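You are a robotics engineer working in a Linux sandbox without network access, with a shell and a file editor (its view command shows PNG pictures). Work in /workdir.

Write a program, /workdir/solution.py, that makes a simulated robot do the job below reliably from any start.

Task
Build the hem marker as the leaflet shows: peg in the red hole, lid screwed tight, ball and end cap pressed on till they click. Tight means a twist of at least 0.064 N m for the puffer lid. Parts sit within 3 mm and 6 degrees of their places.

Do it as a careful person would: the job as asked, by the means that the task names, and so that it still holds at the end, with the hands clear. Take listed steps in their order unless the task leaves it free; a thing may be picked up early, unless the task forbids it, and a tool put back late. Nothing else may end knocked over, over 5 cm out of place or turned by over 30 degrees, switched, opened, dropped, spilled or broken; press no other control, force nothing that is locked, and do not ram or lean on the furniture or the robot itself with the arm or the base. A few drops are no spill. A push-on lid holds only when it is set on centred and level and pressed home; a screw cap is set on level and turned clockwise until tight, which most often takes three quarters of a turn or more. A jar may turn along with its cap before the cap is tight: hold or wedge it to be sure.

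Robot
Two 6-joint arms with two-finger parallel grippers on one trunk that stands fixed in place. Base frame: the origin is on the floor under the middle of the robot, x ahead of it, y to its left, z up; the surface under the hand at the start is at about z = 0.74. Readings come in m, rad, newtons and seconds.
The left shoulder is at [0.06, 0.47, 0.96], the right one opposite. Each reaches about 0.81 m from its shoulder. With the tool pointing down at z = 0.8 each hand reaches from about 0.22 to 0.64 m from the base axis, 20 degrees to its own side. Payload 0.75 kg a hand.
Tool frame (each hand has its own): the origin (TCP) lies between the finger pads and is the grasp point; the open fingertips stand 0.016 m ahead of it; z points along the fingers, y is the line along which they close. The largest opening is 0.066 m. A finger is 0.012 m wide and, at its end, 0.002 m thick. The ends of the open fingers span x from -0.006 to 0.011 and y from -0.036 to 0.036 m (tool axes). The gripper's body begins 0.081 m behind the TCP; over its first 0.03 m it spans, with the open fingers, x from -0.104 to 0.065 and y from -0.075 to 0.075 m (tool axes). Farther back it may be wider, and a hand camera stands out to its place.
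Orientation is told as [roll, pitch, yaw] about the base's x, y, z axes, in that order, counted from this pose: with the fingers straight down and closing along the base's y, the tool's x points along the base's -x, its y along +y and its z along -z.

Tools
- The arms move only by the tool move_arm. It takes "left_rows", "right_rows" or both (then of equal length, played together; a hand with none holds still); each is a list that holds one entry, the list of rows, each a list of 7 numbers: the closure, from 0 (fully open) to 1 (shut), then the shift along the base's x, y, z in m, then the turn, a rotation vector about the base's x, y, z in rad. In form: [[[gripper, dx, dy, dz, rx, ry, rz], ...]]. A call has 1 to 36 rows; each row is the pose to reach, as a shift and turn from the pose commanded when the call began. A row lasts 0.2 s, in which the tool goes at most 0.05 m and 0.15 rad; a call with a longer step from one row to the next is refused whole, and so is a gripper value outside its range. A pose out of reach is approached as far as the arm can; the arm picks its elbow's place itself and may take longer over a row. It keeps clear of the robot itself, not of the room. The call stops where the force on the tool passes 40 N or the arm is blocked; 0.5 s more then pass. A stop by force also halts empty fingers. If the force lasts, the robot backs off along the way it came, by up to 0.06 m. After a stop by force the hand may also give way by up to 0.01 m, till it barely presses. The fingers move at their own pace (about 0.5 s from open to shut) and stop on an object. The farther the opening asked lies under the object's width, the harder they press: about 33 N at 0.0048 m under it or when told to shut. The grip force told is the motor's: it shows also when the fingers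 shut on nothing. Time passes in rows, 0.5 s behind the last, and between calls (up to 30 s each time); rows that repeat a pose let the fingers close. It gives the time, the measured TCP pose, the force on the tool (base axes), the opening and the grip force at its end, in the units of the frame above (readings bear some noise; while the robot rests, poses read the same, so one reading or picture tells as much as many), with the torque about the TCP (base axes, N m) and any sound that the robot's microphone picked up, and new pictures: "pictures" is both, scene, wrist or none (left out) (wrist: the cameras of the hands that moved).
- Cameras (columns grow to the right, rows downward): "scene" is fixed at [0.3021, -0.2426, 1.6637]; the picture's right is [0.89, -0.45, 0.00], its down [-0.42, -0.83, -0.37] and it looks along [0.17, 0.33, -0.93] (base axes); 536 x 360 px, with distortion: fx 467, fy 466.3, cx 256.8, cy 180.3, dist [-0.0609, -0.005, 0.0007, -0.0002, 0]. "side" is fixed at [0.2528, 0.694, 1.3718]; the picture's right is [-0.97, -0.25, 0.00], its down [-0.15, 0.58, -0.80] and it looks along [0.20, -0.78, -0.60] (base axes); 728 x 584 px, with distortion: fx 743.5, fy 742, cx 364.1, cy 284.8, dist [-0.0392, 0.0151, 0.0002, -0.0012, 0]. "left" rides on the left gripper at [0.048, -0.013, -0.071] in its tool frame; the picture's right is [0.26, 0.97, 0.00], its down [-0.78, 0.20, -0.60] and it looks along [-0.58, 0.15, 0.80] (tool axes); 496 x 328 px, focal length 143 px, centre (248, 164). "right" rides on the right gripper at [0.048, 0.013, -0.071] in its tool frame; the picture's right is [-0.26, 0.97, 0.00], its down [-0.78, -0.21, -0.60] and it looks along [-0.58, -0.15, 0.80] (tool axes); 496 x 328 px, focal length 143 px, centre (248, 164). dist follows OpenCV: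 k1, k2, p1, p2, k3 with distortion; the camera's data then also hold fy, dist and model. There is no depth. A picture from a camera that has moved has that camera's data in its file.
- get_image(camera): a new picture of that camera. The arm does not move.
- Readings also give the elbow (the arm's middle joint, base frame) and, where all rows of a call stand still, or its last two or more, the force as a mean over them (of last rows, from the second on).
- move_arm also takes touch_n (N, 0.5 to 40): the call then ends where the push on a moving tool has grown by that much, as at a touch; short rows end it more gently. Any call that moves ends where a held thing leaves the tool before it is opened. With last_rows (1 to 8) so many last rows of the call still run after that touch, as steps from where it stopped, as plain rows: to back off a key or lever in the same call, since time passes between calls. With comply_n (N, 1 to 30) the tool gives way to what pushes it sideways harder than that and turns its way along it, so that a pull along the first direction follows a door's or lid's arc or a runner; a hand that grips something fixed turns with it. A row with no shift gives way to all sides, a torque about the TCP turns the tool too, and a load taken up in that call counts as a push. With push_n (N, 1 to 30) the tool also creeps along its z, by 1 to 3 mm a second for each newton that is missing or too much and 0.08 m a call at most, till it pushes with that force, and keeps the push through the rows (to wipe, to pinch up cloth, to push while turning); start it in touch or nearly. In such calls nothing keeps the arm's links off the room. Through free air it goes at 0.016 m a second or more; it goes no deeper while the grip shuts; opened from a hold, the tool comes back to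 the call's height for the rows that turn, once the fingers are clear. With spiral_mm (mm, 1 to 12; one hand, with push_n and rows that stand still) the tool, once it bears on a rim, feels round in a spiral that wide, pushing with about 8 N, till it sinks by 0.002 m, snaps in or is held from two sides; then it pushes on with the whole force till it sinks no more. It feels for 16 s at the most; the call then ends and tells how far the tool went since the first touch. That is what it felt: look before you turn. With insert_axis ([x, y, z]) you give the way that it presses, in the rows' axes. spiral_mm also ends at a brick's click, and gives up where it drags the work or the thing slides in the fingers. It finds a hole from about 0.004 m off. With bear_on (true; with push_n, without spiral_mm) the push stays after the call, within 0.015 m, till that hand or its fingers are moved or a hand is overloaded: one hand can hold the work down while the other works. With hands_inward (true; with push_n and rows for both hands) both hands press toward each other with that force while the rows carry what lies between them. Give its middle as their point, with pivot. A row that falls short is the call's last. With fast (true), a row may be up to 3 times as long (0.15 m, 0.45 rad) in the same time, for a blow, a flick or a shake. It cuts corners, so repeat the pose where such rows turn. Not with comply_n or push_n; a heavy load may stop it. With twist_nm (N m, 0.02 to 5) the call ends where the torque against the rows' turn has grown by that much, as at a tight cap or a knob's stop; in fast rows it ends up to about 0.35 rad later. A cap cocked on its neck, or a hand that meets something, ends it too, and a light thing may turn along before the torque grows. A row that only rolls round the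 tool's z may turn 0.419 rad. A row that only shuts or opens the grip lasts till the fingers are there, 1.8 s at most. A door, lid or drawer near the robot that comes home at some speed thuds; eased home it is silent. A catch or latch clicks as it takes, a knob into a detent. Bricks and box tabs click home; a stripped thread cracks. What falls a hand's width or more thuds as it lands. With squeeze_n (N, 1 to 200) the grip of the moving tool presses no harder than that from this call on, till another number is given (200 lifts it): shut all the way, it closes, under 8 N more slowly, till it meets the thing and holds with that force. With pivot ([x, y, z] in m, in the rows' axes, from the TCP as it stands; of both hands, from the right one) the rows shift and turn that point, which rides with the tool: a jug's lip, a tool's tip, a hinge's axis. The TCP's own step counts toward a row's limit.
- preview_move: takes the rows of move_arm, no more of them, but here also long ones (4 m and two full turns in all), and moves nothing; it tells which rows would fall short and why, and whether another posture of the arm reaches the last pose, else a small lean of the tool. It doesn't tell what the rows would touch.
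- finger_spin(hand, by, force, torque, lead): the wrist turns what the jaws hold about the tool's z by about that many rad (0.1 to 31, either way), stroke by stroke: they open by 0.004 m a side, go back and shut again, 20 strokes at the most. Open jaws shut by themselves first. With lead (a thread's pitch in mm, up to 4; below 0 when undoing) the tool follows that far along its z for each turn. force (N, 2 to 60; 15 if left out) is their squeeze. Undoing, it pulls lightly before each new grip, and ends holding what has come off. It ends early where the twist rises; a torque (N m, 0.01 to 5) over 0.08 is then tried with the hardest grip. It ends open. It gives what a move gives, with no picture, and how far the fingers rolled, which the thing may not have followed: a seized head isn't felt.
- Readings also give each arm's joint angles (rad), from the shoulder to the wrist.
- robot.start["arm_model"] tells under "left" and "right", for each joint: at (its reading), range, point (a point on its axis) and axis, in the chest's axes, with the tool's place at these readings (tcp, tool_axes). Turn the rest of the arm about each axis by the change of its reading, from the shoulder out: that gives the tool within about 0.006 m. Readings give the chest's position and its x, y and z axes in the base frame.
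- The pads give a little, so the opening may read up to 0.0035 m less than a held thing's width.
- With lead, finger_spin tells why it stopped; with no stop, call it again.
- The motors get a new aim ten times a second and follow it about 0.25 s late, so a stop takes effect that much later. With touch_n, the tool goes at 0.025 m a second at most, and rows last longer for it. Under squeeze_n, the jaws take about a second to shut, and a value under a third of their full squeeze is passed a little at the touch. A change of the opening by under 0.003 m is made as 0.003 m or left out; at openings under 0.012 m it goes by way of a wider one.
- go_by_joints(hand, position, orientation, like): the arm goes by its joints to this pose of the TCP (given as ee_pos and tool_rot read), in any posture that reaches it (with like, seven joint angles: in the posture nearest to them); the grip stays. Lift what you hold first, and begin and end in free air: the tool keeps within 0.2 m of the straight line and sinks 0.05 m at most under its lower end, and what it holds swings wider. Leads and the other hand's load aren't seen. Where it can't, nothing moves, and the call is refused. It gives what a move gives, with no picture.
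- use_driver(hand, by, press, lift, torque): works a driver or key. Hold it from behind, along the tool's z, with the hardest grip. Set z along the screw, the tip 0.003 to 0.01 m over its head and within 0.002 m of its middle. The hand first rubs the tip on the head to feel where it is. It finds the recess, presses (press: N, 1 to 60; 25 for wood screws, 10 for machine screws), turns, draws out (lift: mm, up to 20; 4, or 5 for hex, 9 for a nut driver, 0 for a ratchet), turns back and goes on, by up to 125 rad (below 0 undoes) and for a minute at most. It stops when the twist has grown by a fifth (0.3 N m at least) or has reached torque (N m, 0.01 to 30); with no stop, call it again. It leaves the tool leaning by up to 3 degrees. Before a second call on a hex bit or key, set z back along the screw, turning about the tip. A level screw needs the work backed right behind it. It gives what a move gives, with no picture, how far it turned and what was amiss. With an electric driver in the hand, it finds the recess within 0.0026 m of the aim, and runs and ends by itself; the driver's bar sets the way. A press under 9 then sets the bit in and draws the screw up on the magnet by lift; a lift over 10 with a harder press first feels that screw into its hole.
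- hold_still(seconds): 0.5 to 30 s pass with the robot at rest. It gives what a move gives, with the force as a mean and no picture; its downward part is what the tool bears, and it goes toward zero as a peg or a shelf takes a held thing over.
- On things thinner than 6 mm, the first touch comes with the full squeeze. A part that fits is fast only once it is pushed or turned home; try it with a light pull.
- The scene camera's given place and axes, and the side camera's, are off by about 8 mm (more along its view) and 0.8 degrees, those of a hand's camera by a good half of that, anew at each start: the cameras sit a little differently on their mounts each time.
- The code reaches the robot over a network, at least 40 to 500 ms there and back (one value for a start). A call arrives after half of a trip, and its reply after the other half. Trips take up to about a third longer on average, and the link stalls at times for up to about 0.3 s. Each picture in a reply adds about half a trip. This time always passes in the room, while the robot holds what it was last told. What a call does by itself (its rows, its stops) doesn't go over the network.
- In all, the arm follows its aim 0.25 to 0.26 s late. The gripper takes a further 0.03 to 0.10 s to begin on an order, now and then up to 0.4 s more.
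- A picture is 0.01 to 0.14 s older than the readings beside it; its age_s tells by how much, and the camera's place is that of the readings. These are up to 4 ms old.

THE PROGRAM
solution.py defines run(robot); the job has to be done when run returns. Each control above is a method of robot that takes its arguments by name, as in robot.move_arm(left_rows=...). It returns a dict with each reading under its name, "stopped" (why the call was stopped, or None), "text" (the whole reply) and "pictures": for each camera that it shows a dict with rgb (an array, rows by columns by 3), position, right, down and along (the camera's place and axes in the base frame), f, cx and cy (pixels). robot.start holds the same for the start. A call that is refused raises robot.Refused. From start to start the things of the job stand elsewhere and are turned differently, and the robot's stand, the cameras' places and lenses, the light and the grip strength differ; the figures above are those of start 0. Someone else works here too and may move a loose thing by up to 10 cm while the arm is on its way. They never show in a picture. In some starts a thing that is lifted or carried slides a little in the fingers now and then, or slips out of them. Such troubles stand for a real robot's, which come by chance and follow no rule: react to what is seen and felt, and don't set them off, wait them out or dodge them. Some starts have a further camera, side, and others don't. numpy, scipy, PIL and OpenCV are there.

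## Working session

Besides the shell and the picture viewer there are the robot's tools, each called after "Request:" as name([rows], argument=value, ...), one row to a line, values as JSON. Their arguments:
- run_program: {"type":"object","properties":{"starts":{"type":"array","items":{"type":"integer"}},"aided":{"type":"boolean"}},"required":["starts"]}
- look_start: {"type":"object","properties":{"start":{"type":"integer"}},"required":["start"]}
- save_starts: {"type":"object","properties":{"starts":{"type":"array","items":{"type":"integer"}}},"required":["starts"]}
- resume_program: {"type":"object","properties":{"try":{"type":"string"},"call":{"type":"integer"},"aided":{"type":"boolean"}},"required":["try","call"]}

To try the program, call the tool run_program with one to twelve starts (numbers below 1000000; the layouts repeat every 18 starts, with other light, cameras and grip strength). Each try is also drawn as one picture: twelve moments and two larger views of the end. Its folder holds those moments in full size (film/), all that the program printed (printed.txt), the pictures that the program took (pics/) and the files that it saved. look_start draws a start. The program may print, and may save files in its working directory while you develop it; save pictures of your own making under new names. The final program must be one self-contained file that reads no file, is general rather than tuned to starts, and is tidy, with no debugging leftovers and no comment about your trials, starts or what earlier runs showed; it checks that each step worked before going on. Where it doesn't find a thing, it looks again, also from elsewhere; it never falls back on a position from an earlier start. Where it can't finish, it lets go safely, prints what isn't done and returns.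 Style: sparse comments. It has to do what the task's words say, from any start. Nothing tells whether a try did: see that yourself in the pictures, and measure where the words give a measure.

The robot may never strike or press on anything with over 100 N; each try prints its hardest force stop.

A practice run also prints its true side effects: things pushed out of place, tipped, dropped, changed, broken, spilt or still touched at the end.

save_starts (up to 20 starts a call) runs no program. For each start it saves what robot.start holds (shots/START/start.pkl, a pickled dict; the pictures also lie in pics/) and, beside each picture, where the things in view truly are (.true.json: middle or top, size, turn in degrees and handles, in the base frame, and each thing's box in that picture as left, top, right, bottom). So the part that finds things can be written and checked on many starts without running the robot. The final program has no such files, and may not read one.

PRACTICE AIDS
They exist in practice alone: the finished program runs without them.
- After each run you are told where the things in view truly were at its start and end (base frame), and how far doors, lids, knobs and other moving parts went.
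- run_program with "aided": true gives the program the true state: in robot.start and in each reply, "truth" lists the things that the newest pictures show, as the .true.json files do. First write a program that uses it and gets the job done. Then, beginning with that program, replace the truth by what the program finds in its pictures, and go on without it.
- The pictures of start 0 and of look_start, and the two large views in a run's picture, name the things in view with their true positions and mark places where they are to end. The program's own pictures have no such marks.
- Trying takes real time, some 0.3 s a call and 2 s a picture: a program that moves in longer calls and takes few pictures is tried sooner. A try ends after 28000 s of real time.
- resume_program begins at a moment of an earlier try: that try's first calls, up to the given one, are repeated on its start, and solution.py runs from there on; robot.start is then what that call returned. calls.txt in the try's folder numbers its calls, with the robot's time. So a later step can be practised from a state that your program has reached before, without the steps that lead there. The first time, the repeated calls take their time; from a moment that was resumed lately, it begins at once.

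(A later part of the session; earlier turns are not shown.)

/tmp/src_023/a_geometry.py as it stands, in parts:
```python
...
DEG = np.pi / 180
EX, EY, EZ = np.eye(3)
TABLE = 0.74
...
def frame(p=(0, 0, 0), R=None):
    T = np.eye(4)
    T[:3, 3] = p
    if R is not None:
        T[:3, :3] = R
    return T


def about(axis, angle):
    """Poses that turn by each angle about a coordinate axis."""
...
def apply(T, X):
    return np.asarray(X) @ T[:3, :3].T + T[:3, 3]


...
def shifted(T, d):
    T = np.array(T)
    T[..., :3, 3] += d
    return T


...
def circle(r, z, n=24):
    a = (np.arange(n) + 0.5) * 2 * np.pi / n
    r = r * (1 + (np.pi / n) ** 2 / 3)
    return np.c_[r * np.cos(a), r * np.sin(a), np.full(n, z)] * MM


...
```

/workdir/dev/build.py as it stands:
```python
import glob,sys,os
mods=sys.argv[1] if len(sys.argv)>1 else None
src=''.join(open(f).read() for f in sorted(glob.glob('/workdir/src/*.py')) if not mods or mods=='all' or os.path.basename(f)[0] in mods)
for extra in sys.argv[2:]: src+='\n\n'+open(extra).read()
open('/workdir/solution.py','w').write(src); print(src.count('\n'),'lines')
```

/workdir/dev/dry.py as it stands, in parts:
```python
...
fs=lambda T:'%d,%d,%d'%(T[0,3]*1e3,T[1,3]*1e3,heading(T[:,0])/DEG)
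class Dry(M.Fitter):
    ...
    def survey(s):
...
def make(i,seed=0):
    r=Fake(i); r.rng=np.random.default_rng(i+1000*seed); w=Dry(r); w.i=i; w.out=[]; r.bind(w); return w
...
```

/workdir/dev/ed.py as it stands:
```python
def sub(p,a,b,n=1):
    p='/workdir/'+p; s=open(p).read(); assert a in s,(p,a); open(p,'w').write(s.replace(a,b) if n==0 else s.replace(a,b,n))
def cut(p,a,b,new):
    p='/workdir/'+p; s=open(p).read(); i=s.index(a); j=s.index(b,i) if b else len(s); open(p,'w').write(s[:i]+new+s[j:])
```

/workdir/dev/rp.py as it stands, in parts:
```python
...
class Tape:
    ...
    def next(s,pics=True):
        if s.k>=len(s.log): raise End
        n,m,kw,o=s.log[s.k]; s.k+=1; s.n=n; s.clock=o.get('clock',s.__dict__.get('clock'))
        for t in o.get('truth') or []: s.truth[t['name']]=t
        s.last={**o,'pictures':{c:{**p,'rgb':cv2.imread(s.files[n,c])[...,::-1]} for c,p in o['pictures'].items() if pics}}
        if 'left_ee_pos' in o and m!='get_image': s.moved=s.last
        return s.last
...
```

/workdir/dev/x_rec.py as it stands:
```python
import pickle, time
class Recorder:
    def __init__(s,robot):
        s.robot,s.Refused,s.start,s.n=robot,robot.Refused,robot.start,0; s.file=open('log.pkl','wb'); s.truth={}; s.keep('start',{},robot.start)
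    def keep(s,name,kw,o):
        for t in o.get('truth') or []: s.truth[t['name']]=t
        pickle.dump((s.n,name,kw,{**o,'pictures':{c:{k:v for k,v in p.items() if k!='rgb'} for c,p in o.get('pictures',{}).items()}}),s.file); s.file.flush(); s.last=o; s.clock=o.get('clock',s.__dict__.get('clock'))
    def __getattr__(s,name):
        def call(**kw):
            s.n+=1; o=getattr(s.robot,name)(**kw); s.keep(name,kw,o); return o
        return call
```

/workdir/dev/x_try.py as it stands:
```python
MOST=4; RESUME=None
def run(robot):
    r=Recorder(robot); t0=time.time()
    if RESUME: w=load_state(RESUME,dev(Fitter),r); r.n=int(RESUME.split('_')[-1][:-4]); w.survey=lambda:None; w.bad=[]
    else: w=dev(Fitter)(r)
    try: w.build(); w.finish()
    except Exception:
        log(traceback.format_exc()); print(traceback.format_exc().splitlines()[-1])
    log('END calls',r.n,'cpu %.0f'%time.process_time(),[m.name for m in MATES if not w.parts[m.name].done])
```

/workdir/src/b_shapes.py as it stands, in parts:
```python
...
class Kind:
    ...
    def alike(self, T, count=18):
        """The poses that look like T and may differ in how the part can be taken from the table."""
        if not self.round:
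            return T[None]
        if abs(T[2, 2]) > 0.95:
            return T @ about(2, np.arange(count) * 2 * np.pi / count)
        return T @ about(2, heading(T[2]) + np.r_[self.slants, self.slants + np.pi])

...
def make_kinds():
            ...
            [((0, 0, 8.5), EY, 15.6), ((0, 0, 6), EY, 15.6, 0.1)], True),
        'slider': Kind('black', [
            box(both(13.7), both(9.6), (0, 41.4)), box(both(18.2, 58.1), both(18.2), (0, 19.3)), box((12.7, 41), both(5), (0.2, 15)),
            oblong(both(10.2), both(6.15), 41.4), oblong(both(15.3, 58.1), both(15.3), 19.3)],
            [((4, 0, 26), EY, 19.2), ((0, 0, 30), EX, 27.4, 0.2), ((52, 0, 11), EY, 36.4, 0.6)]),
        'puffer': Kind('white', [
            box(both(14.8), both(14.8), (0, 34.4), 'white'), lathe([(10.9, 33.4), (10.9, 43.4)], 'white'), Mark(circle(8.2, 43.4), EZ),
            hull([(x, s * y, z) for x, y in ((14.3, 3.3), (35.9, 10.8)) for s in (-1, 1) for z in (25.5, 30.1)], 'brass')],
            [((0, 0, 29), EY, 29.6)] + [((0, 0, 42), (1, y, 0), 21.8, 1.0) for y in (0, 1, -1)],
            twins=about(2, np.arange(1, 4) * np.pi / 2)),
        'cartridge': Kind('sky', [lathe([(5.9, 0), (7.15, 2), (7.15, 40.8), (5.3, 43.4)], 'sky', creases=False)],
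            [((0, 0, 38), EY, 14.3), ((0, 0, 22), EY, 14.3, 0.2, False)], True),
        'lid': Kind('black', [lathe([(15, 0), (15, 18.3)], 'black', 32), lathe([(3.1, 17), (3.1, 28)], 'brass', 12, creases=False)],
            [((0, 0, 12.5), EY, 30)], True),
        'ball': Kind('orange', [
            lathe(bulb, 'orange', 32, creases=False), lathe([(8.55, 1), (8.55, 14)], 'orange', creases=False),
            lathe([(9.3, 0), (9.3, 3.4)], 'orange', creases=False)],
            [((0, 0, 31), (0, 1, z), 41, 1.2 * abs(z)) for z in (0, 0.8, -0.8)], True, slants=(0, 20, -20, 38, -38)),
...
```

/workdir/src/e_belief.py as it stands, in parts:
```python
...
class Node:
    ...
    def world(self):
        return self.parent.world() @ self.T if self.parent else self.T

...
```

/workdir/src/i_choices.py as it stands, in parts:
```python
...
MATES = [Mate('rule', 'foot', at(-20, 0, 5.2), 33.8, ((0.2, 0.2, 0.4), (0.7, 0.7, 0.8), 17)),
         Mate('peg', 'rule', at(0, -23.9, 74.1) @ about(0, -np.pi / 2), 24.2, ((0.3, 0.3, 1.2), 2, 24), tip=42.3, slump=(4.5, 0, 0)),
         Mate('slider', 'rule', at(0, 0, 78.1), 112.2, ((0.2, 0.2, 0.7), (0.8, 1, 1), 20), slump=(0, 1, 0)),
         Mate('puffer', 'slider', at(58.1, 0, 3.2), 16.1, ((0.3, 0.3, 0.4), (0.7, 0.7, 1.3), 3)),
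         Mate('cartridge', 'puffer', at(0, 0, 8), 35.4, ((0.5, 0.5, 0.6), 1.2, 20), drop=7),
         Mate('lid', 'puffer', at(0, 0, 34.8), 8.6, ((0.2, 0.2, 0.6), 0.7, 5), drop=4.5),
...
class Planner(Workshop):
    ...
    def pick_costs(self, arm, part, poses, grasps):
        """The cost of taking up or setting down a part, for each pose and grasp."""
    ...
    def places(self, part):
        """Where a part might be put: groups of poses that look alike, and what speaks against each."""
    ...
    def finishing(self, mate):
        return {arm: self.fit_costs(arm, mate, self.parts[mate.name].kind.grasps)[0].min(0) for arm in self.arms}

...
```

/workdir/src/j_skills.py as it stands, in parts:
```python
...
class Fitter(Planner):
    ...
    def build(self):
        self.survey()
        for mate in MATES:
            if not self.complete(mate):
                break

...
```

```bash
cd /workdir/dev; export OMP_NUM_THREADS=1 OPENBLAS_NUM_THREADS=1; (python3 dry.py 0 1 2 3 4 5 6 7 8 > /tmp/d1.txt &  python3 dry.py 9 10 11 12 13 14 15 16 17 > /tmp/d2.txt; wait); cat /tmp/d1.txt /tmp/d2.txt | cut -c1-900
```

```text
0 OK foot 580,6,52 foo:R48 >543,26,78 foo:L48 >552,65,84 foo:L48 !no straight way for the left arm! foo:L48 >589,0,138 foo:L48 >585,74,-179 rul:R54 put rul:L54 put rul:L18 (3.1) peg:L48 put peg:L6 (0.8) sli:L60 (0.9) pokeL1 puf:R24 put puf:L36 (0.6) car:R60 (3.6) lid:R48 (3.0) turnL3.7/74 bal:R46 (1.2) cap:L48 (0.8) | calls 377 pics 168 38s
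1 OK foot 484,44,-59 foo:L48 >413,17,-122 rul:L18 (0.5) peg:L48 put peg:L18 (0.9) sli:L24 (0.3) pokeL0 puf:R24 (0.5) car:R36 (1.0) lid:R24 (0.2) turnR2.6/119 bal:R14 (0.7) cap:R36 (0.3) | calls 306 pics 131 23s
2 OK foot 482,87,-107 foo:L0 >435,62,-175 rul:L6 (0.6) peg:L48 put peg:L18 (0.9) sli:L48 (0.4) pokeL0 puf:R48 (1.1) car:R36 (1.1) lid:R36 (0.3) turnL2.7/59 bal:R26 (0.6) cap:R48 (0.6) | calls 312 pics 139 26s
3 OK foot 522,-13,-94 rul:R30 (2.4) peg:R48 put peg:R18 (0.9) sli:L60 (0.8) pokeR1 puf:L24 put puf:R48 (0.7) car:R36 (1.7) lid:R36 (0.3) turnR3.5/74 bal:R54 (0.4) cap:L48 (0.4) | calls 318 pics 140 26s
4 OK foot 480,117,10 foo:L0 >452,100,-60 foo:L0 >479,141,-129 foo:L48 >458,74,-176 rul:L6 (1.0) peg:L48 put peg:L6 (1.0) sli:L48 (0.4) pokeL0 puf:R48 (2.3) car:R60 (1.3) lid:R36 (0.5) turnL2.7/90 bal:R48 (0.6) cap:L24 (0.7) | calls 323 pics 144 36s
5 OK foot 498,-63,-87 rul:R18 (0.5) peg:L48 put peg:L6 (1.6) sli:R48 (0.4) pokeR0 puf:R24 (0.3) car:R24 (1.0) lid:R24 (0.2) turnR2.7/90 bal:R21 (1.7) cap:L48 (0.9) | calls 305 pics 134 25s
6 OK foot 509,20,-89 foo:L48 >491,-6,-101 rul:L6 (0.7) peg:L48 put peg:L18 (0.6) sli:L48 (0.5) pokeL0 puf:R36 (1.0) car:L48 (1.4) lid:R24 (0.5) turnR2.9/90 bal:R14 put bal:R21 (0.3) cap:L48 (0.5) | calls 342 pics 144 40s
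7 OK foot 479,70,178 rul:L6 (3.2) peg:L48 put peg:L6 (0.9) sli:L48 (0.5) pokeL0 puf:R24 put puf:L12 (0.2) car:L24 (0.9) lid:R48 (0.4) turnL2.7/90 bal:R50 (0.4) cap:R48 (1.9) | calls 303 pics 139 31s
8 OK foot 536,37,165 foo:L48 >513,63,-167 rul:L18 (0.5) peg:L48 put peg:L6 (1.1) sli:L48 (1.1) pokeL0 puf:R0 put puf:R60 (1.0) car:R48 (0.8) lid:L24 (0.2) turnL3.0/74 bal:R43 (0.5) cap:L48 (0.4) !the cap is not home! cap:L48 | calls 353 pics 153 28s
9 OK foot 524,16,117 foo:L48 >546,-26,132 foo:L48 >519,47,-170 rul:L30 put rul:L18 (0.5) peg:L48 put peg:L6 (0.8) sli:L48 (0.9) pokeL0 puf:R48 (1.3) car:R48 (1.9) lid:L36 (0.3) turnL3.1/74 bal:R14 (0.7) cap:L48 (0.5) | calls 323 pics 146 24s
10 OK foot 521,-88,-88 rul:R42 (0.3) peg:L48 put peg:L18 (1.1) sli:L0 put sli:R36 (0.9) pokeR0 puf:L12 put puf:R36 (0.3) car:R24 (1.0) lid:R24 (0.2) turnR2.8/90 bal:R2 (0.7) cap:R48 (0.3) | calls 327 pics 147 23s
11 OK foot 466,98,72 foo:L0 >436,115,138 foo:L48 >461,42,174 rul:L6 (1.3) peg:L48 put peg:L6 (0.7) sli:L48 (0.4) pokeL0 puf:R0 put puf:L48 (0.7) car:R36 (1.0) lid:R36 (0.3) turnL2.3/59 bal:R26 (0.6) cap:R48 (0.7) | calls 313 pics 142 34s
12 OK foot 541,113,11 foo:L48 >552,119,7 foo:L48 >533,125,9 foo:L48 >534,131,-14 foo:L0 >534,127,-42 foo:L0 >517,109,-81 rul:L6 (0.6) peg:L48 put peg:L18 (0.9) sli:L48 (0.4) pokeL0 !no way to take the puffer! foo:L48 >507,194,-86 foo:L48 >523,264,-102 foo:L48 >488,272,-102 foo:L48 >436,288,-144 puf:L48 (0.4) car:L60 (1.2) !the cartridge is not home! lid:L36 (0.3) turnL2.2/59 bal:R50 put bal:L12 (0.1) cap:L12 (0.1) | calls 403 pics 169 62s
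13 OK foot 466,-92,-85 rul:R6 (0.6) peg:L48 put peg:L6 (1.1) sli:L60 (0.8) pokeR0 puf:R12 (0.2) car:R12 (0.4) lid:R24 (0.2) turnR2.7/59 bal:R14 (0.7) cap:R24 (0.2) | calls 306 pics 136 27s
14 OK foot 456,-64,92 foo:R0 >463,-113,24 foo:R0 >455,-85,-45 foo:R0 >447,-81,-95 rul:R42 (0.3) peg:R48 put peg:R6 (1.0) sli:L60 (1.0) pokeR0 puf:R0 (0.1) car:R0 (0.5) !the cartridge is not home! lid:R12 (0.1) turnR2.4/59 bal:R38 (0.5) cap:L48 (0.6) | calls 312 pics 140 35s
15 OK foot 570,53,-85 foo:L48 >535,5,-109 rul:L6 (1.2) peg:R48 put peg:L18 (1.0) sli:L48 (0.7) pokeL0 puf:L24 put puf:R36 (0.7) car:R36 (1.8) lid:L48 (1.1) turnR4.0/90 bal:R36 (1.1) cap:L48 (1.1) | calls 337 pics 144 32s
16 OK foot 545,-114,-66 foo:R48 >517,-165,-99 rul:R42 (0.3) peg:L48 put peg:R30 (0.8) sli:L24 put sli:R48 (0.4) pokeR0 puf:R12 (0.1) car:R12 (0.9) lid:R36 (0.3) turnR2.5/59 bal:R19 (0.7) cap:R24 (0.2) | calls 308 pics 139 29s
17 OK foot 523,70,-94 rul:L42 (0.3) peg:L48 put peg:L18 (0.9) sli:L48 (0.7) pokeL0 puf:R36 put puf:R48 (2.5) car:R60 (1.0) lid:R48 (0.8) turnL4.9/29 bal:L33 (0.6) cap:L48 (0.4) | calls 413 pics 170 32s
```

```bash
cd /workdir/dev; export OMP_NUM_THREADS=1 OPENBLAS_NUM_THREADS=1; (python3 dry.py 0:1 1:1 2:1 3:1 4:1 5:1 6:1 7:1 8:1 0:2 9:2 12:2 17:2 > /tmp/d1.txt &  python3 dry.py 9:1 10:1 11:1 12:1 13:1 14:1 15:1 16:1 17:1 3:2 4:2 8:2 15:2 > /tmp/d2.txt; wait); cat /tmp/d1.txt /tmp/d2.txt | grep -E 'FAIL|!no|Error' | cut -c1-1000; cat /tmp/d1.txt /tmp/d2.txt | grep -c OK
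```

```text
12:2 OK foot 541,113,11 foo:L48 >550,122,6 foo:L48 >541,126,-2 foo:L0 >520,111,-70 foo:L48 >541,100,-92 rul:L6 (0.6) peg:L48 put peg:L18 (0.6) sli:L48 (0.7) pokeL0 !no way to take the puffer! foo:L48 >511,176,-88 foo:L48 >502,263,-89 foo:L48 >462,273,-145 puf:L48 (1.1) car:L60 (1.2) !the cartridge is not home! lid:L36 (0.3) turnL2.2/59 MOVED(610,-68,-85) !moved! bal:R50 put bal:L24 (0.2) cap:L12 (0.1) | calls 388 pics 163 74s
17:2 FAIL foot 523,70,-94 rul:L42 (0.3) peg:L48 put peg:L18 (1.4) sli:L48 (0.7) pokeL0 MOVED(589,-75,95) !moved! !no way to take the puffer! !no way to take the puffer! !no way to take the puffer! !no way to take the puffer! !no way to take the puffer! !no way to take the puffer! !no way to take the puffer! !no way to take the puffer! | calls 73 pics 57 90s
12:1 OK foot 541,113,11 foo:L48 >552,122,4 foo:L48 >540,131,-2 foo:L0 >521,116,-69 foo:L48 >540,100,-94 rul:L6 (0.6) peg:L48 put peg:L18 (0.9) sli:L48 (1.1) pokeL0 !no way to take the puffer! foo:L48 >524,181,-72 foo:L48 >533,273,-86 foo:L48 >459,276,-144 puf:L48 (0.4) car:L60 (1.9) !the cartridge is not home! MOVED(493,-73,69) !moved! lid:L48 (0.3) turnL2.2/59 bal:R50 put bal:L12 (0.1) cap:L12 (0.1) | calls 378 pics 162 53s
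25
```

```bash
cd /workdir/dev; cat > q1.py <<'EOF'
from dry import *
def top(w,s=1100):
    im=np.full((int(1.0*s),int(.5*s),3),255,np.uint8); px=lambda X:((X[...,:2]-(0.25,-0.5))*s).round().astype(np.int32)
    cv2.fillConvexPoly(im,cv2.convexHull(px(w.ground.GRID[w.ground.top])),(190,220,190))
    for n,p in w.parts.items():
        for pc in p.kind.shape:
            if isinstance(pc,Solid): cv2.fillConvexPoly(im,cv2.convexHull(px(apply(p.world(),pc.points))),{'white':(255,255,255),'navy':(40,60,130),'wood':(200,170,90),'brass':(230,200,0),'red':(220,0,0),'steel':(150,150,150),'black':(0,0,0),'sky':(60,140,255),'orange':(255,110,0)}[pc.colour][::-1] if n!='leaflet' else (170,170,170))
    for y in (-.47,.47): cv2.circle(im,tuple(map(int,px(np.array([0.06,y])))),int(.58*s),(255,0,255))
    return np.ascontiguousarray(im[::-1,::-1].transpose(1,0,2))
class Stop(Exception): pass
def until(a):
    i,seed=(list(map(int,a.split(':')))+[0])[:2]; w=make(i,seed)
    if seed: w.victim=w.robot.rng.choice(['foot','peg','slider','puffer','cartridge','lid','ball','cap'])
    def req(c,what):
        if np.isinf(c): raise Stop(what)
    w.require=req
    try: w.build()
    except Stop as e: print(a,e)
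    return w
if __name__=='__main__':
  ims=[]
  for a in sys.argv[1:]:
    w=until(a); ims.append(top(w,800)); m=next(m for m in MATES if not w.parts[m.name].done); p=w.parts[m.name]
    for arm in w.arms:
        c=w.pick_costs(arm,p,p.kind.alike(p.world()),p.kind.grasps).min(0); f=w.finishing(m)[arm]
        print(arm.side,'pick',[(k,round(c[k],1)) for k in np.argsort(c)[:8] if np.isfinite(c[k])],'fit',[(k,round(f[k],1)) for k in np.argsort(f)[:8] if np.isfinite(f[k])])
    print(fs(p.world()),len(p.kind.grasps),[len(g) for g,_ in w.places(p)])
  cv2.imwrite('/workdir/v/a.png',np.vstack(ims))
EOF
python3 q1.py 12 17:2 2>&1 | sed 's/np.int64//g; s/np.float64//g'
```

```text
12 take the puffer
left pick [] fit [((93), (0.9)), ((92), (0.9)), ((94), (1.4)), ((96), (1.6)), ((125), (2.1)), ((124), (2.3)), ((126), (5.8)), ((97), (8.2))]
right pick [] fit []
548,-64,125 143 [83]
moved
17:2 take the puffer
left pick [] fit [((92), (1.3)), ((93), (1.5)), ((96), (1.8)), ((125), (2.0)), ((124), (2.2)), ((94), (2.6)), ((126), (2.6)), ((97), (8.4))]
right pick [] fit [((26), (1.2)), ((24), (1.2)), ((20), (1.3)), ((22), (1.3)), ((27), (1.4)), ((30), (1.5)), ((31), (1.6)), ((25), (1.8))]
589,-75,95 143 [166]
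```

View /workdir/v/a.png

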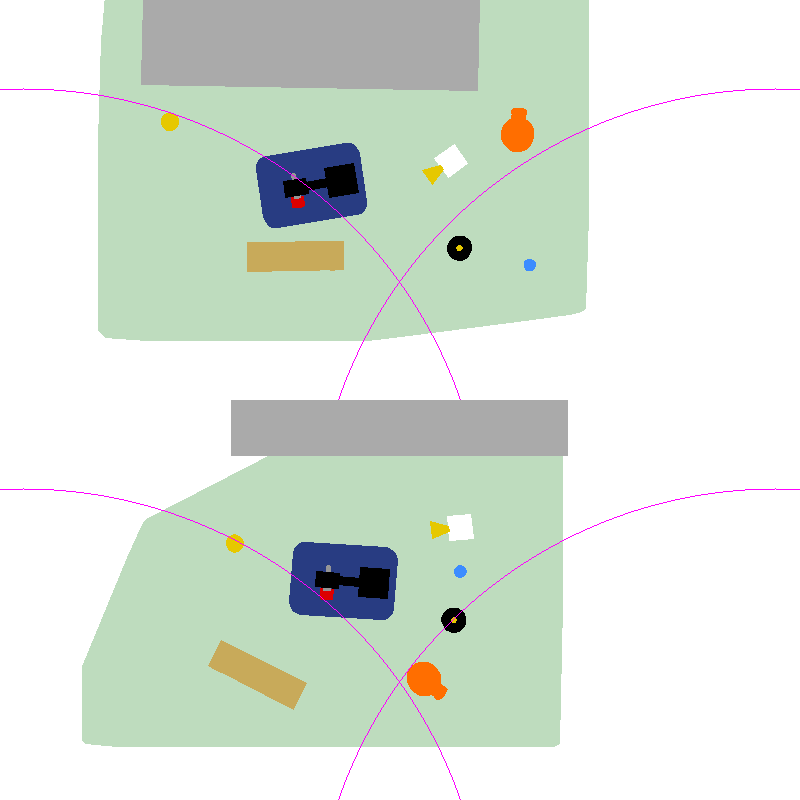

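```bash
cd /workdir/dev; python3 - <<'EOF'
from ed import *
sub('src/b_shapes.py',"""[((0, 0, 29), EY, 29.6)] + [((0, 0, 42), (1, y, 0), 21.8, 1.0) for y in (0, 1, -1)],""",
"""[((0, 0, 29), EY, 29.6)] + [((0, 0, 42), (1, y, 0), 21.8, 1.0) for y in (0, 1, -1)]
            + [((0, y, z), EX, 29.6, 0.7, False) for y, z in ((9, 16), (-9, 16), (0, 10))],""")
EOF
cat > q2.py <<'EOF'
from dry import *
w=make(12); w.survey(); print(fs(w.parts['leaflet'].T))
xs,ys=np.arange(0.44,0.65,0.04),np.arange(-0.2,0.21,0.05)
base={n:p.T for n,p in w.parts.items()}
for p in w.parts.values(): p.known=p.name=='leaflet'
w.parts['leaflet'].T=frame((0.68,0,TABLE))
for n in sys.argv[1:]:
    p=w.parts[n]; print(n,len(p.kind.grasps),sorted({(tuple((g.point*1e3).round().astype(int).tolist()),round(np.arccos(-g.T[2,2])/DEG)) for g in p.kind.grasps if not g.fits}))
    R=shifted(base[n],-apply(base[n],p.kind.bulk.centre)*(1,1,0)); yaws=np.arange(1 if p.kind.round and n!='ball' else 12)*30*DEG
    for x in xs[::-1]:
        row=[]
        for y in ys[::-1]:
            P=np.array([p.kind.alike(T) for T in frame((x,y,0))@about(2,yaws)@R]); c=np.min([w.pick_costs(a,p,P,p.kind.grasps).min((1,2)) for a in w.arms],0)
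            row.append('%2d/%4.1f'%(np.isinf(c).sum(),np.median(c)))
        print('%.2f'%x,*row)
EOF
python3 q2.py puffer slider lid ball cap peg cartridge
```

```text
640,112,-1
puffer 336 [((0, -9, 16), 48), ((0, -9, 16), 60), ((0, -9, 16), 72), ((0, -9, 16), 84), ((0, -9, 16), 96), ((0, -9, 16), 108), ((0, -9, 16), 120), ((0, -9, 16), 132), ((0, -9, 16), 144), ((0, -9, 16), 156), ((0, -9, 16), 168), ((0, -9, 16), 180), ((0, 0, 10), 60), ((0, 0, 10), 72), ((0, 0, 10), 84), ((0, 0, 10), 96), ((0, 0, 10), 108), ((0, 0, 10), 120), ((0, 0, 10), 132), ((0, 0, 10), 144), ((0, 0, 10), 156), ((0, 0, 10), 168), ((0, 0, 10), 180), ((0, 9, 16), 48), ((0, 9, 16), 60), ((0, 9, 16), 72), ((0, 9, 16), 84), ((0, 9, 16), 96), ((0, 9, 16), 108), ((0, 9, 16), 120), ((0, 9, 16), 132), ((0, 9, 16), 144), ((0, 9, 16), 156), ((0, 9, 16), 168), ((0, 9, 16), 180)]
0.64  2/ 1.0  2/ 1.3  2/ 2.3  4/ 3.6  9/ inf  6/ inf  2/ 2.1  3/ 1.5  2/ 0.8
0.60  0/ 0.3  1/ 0.9  1/ 1.1  2/ 2.4  4/ 3.4  1/ 1.8  2/ 1.2  2/ 1.1  0/ 0.2
0.56  0/ 0.0  0/ 0.1  0/ 0.5  0/ 1.2  0/ 1.5  0/ 1.1  0/ 0.9  0/ 0.2  0/ 0.0
0.52  0/ 0.0  0/ 0.0  0/ 0.0  0/ 0.5  0/ 0.7  0/ 0.7  0/ 0.1  0/ 0.0  0/ 0.0
0.48  0/ 0.0  0/ 0.0  0/ 0.0  0/ 0.1  0/ 0.3  0/ 0.1  0/ 0.0  0/ 0.0  0/ 0.0
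0.44  0/ 0.0  0/ 0.0  0/ 0.0  0/ 0.0  0/ 0.0  0/ 0.0  0/ 0.0  0/ 0.0  0/ 0.0
slider 295 []
0.64  0/ 0.6  0/ 1.0  1/ 1.8  4/ 3.1  6/ inf  3/ 3.3  1/ 1.8  0/ 1.0  0/ 0.8
0.60  0/ 0.2  0/ 0.5  0/ 0.9  1/ 1.6  1/ 2.0  0/ 1.8  0/ 0.8  0/ 0.5  0/ 0.2
0.56  0/ 0.0  0/ 0.2  0/ 0.5  0/ 0.8  0/ 1.0  0/ 0.7  0/ 0.3  0/ 0.2  0/ 0.0
0.52  0/ 0.0  0/ 0.0  0/ 0.1  0/ 0.4  0/ 0.6  0/ 0.3  0/ 0.2  0/ 0.0  0/ 0.0
0.48  0/ 0.0  0/ 0.0  0/ 0.0  0/ 0.2  0/ 0.2  0/ 0.2  0/ 0.0  0/ 0.0  0/ 0.0
0.44  0/ 0.0  0/ 0.0  0/ 0.0  0/ 0.0  0/ 0.1  0/ 0.0  0/ 0.0  0/ 0.0  0/ 0.0
lid 64 []
0.64  0/ 0.5  0/ 1.0  0/ 1.8  0/ 3.7  1/ inf  0/ 3.5  0/ 1.8  0/ 1.1  0/ 0.6
0.60  0/ 0.2  0/ 0.4  0/ 0.8  0/ 1.6  0/ 3.4  0/ 1.7  0/ 0.7  0/ 0.5  0/ 0.2
0.56  0/ 0.2  0/ 0.2  0/ 0.3  0/ 0.7  0/ 1.7  0/ 0.7  0/ 0.4  0/ 0.2  0/ 0.2
0.52  0/ 0.2  0/ 0.2  0/ 0.2  0/ 0.3  0/ 0.7  0/ 0.3  0/ 0.2  0/ 0.2  0/ 0.2
0.48  0/ 0.2  0/ 0.2  0/ 0.2  0/ 0.2  0/ 0.4  0/ 0.2  0/ 0.2  0/ 0.2  0/ 0.2
0.44  0/ 0.2  0/ 0.2  0/ 0.2  0/ 0.2  0/ 0.2  0/ 0.2  0/ 0.2  0/ 0.2  0/ 0.2
ball 192 []
0.64  0/ 0.7  0/ 1.2  0/ 2.6  0/ 4.0 11/ inf  0/ 4.2  0/ 2.3  0/ 1.2  0/ 0.8
0.60  0/ 0.2  0/ 0.7  0/ 1.0  0/ 2.2  0/ 3.4  0/ 2.1  0/ 1.0  0/ 0.7  0/ 0.4
0.56  0/ 0.0  0/ 0.3  0/ 0.7  0/ 0.9  0/ 1.7  0/ 1.1  0/ 0.5  0/ 0.2  0/ 0.1
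0.52  0/ 0.0  0/ 0.0  0/ 0.2  0/ 0.6  0/ 0.9  0/ 0.4  0/ 0.1  0/ 0.0  0/ 0.0
0.48  0/ 0.0  0/ 0.0  0/ 0.0  0/ 0.1  0/ 0.3  0/ 0.1  0/ 0.0  0/ 0.0  0/ 0.0
0.44  0/ 0.0  0/ 0.0  0/ 0.0  0/ 0.0  0/ 0.1  0/ 0.0  0/ 0.0  0/ 0.0  0/ 0.0
cap 64 []
0.64  0/ 1.3  0/ 1.8  0/ 2.7  0/ 6.2  1/ inf  0/ 4.5  0/ 2.7  0/ 1.9  0/ 1.4
0.60  0/ 0.9  0/ 1.2  0/ 1.7  0/ 2.5  0/ 4.3  0/ 2.6  0/ 1.5  0/ 1.3  0/ 0.9
0.56  0/ 0.7  0/ 0.8  0/ 1.1  0/ 1.6  0/ 2.6  0/ 1.6  0/ 1.1  0/ 0.8  0/ 0.6
0.52  0/ 0.5  0/ 0.6  0/ 0.8  0/ 1.1  0/ 1.6  0/ 1.1  0/ 0.8  0/ 0.6  0/ 0.5
0.48  0/ 0.4  0/ 0.4  0/ 0.6  0/ 0.8  0/ 1.2  0/ 0.8  0/ 0.6  0/ 0.4  0/ 0.4
0.44  0/ 0.4  0/ 0.4  0/ 0.5  0/ 0.6  0/ 0.9  0/ 0.6  0/ 0.5  0/ 0.4  0/ 0.4
peg 128 []
0.64  0/ 1.3  0/ 1.7  0/ 2.7  0/ 6.1  1/ inf  0/ 4.3  0/ 2.9  0/ 1.8  0/ 1.4
0.60  0/ 0.9  0/ 1.1  0/ 1.6  0/ 2.6  0/ 5.1  0/ 2.5  0/ 1.6  0/ 1.2  0/ 0.9
0.56  0/ 0.7  0/ 0.8  0/ 1.1  0/ 1.6  0/ 2.6  0/ 1.6  0/ 1.1  0/ 0.8  0/ 0.7
0.52  0/ 0.5  0/ 0.6  0/ 0.9  0/ 1.1  0/ 1.6  0/ 1.2  0/ 0.8  0/ 0.6  0/ 0.5
0.48  0/ 0.4  0/ 0.4  0/ 0.6  0/ 0.8  0/ 1.2  0/ 0.8  0/ 0.6  0/ 0.4  0/ 0.4
0.44  0/ 0.4  0/ 0.4  0/ 0.5  0/ 0.7  0/ 0.9  0/ 0.6  0/ 0.5  0/ 0.4  0/ 0.4
cartridge 128 [((0, 0, 22), 0), ((0, 0, 22), 12), ((0, 0, 22), 24), ((0, 0, 22), 36), ((0, 0, 22), 48), ((0, 0, 22), 60), ((0, 0, 22), 72), ((0, 0, 22), 84), ((0, 0, 22), 96), ((0, 0, 22), 108), ((0, 0, 22), 120), ((0, 0, 22), 132), ((0, 0, 22), 144), ((0, 0, 22), 156), ((0, 0, 22), 168), ((0, 0, 22), 180)]
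0.64  0/ 0.1  0/ 0.3  0/ 0.9  0/ 2.2  1/ inf  0/ 2.2  0/ 0.9  0/ 0.3  0/ 0.2
0.60  0/ 0.0  0/ 0.1  0/ 0.3  0/ 0.9  0/ 2.1  0/ 0.8  0/ 0.2  0/ 0.1  0/ 0.0
0.56  0/ 0.0  0/ 0.0  0/ 0.0  0/ 0.4  0/ 0.8  0/ 0.4  0/ 0.1  0/ 0.0  0/ 0.0
0.52  0/ 0.0  0/ 0.0  0/ 0.0  0/ 0.1  0/ 0.3  0/ 0.1  0/ 0.0  0/ 0.0  0/ 0.0
0.48  0/ 0.0  0/ 0.0  0/ 0.0  0/ 0.0  0/ 0.1  0/ 0.0  0/ 0.0  0/ 0.0  0/ 0.0
0.44  0/ 0.0  0/ 0.0  0/ 0.0  0/ 0.0  0/ 0.0  0/ 0.0  0/ 0.0  0/ 0.0  0/ 0.0
```

```bash
cd /workdir/dev; export OMP_NUM_THREADS=1 OPENBLAS_NUM_THREADS=1; (python3 dry.py -l 12 0 > /tmp/d1.txt &  python3 dry.py -l 17:2 17 > /tmp/d2.txt; wait); cat /tmp/d1.txt /tmp/d2.txt | cut -c1-900; cd ..; sed -i 's/MOST=4/MOST=5/' dev/x_try.py; python3 dev/build.py all dev/x_rec.py dev/x_dev.py dev/x_try.py
```

```text
12 OK foot 541,113,11 foo:L48 >552,119,7 foo:L48 >533,125,9 foo:L48 >534,131,-14 foo:L0 >534,127,-42 foo:L0 >517,109,-81 rul:L6 (0.6) peg:L48 put peg:L18 (1.4) sli:L48 (0.4) pokeL0 !no way to take the puffer! foo:L48 >511,200,-87 foo:L48 >503,268,-86 foo:L48 >436,283,-141 puf:L48 (0.4) NOEYE car:L60 (1.2) !the cartridge is not home! lid:L36 (0.3) turnL1.7/90 bal:R50 put bal:L12 (0.1) cap:L12 (0.1) NOEYE | calls 392 pics 199 61s
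0 OK foot 580,6,52 foo:R48 >543,26,78 foo:L48 >552,65,84 foo:L48 !no straight way for the left arm! foo:L48 >589,0,138 foo:L48 >585,74,-179 rul:R54 put rul:L54 put rul:L18 (3.1) peg:L48 put peg:L6 (1.1) sli:L60 (1.1) pokeL1 puf:R24 put puf:L48 (0.7) car:R60 (2.8) lid:R48 (2.6) turnL3.7/74 bal:R46 (1.3) cap:L48 (0.7) | calls 392 pics 218 44s
17:2 FAIL foot 523,70,-94 rul:L42 (0.3) peg:L48 put peg:L18 (0.6) sli:L48 (0.7) pokeL0 MOVED(610,-92,106) !moved! !no way to take the puffer! !no way to take the puffer! !no way to take the puffer! !no way to take the puffer! !no way to take the puffer! !no way to take the puffer! !no way to take the puffer! !no way to take the puffer! | calls 83 pics 77 74s
17 OK foot 523,70,-94 rul:L42 (0.3) peg:L48 put peg:L18 (0.9) sli:L48 (0.8) pokeL0 puf:R36 put puf:R48 (1.5) car:R60 (2.1) lid:R48 (0.7) turnL4.9/29 bal:L33 (0.6) cap:L48 (0.3) | calls 436 pics 220 32s
2369 lines
```

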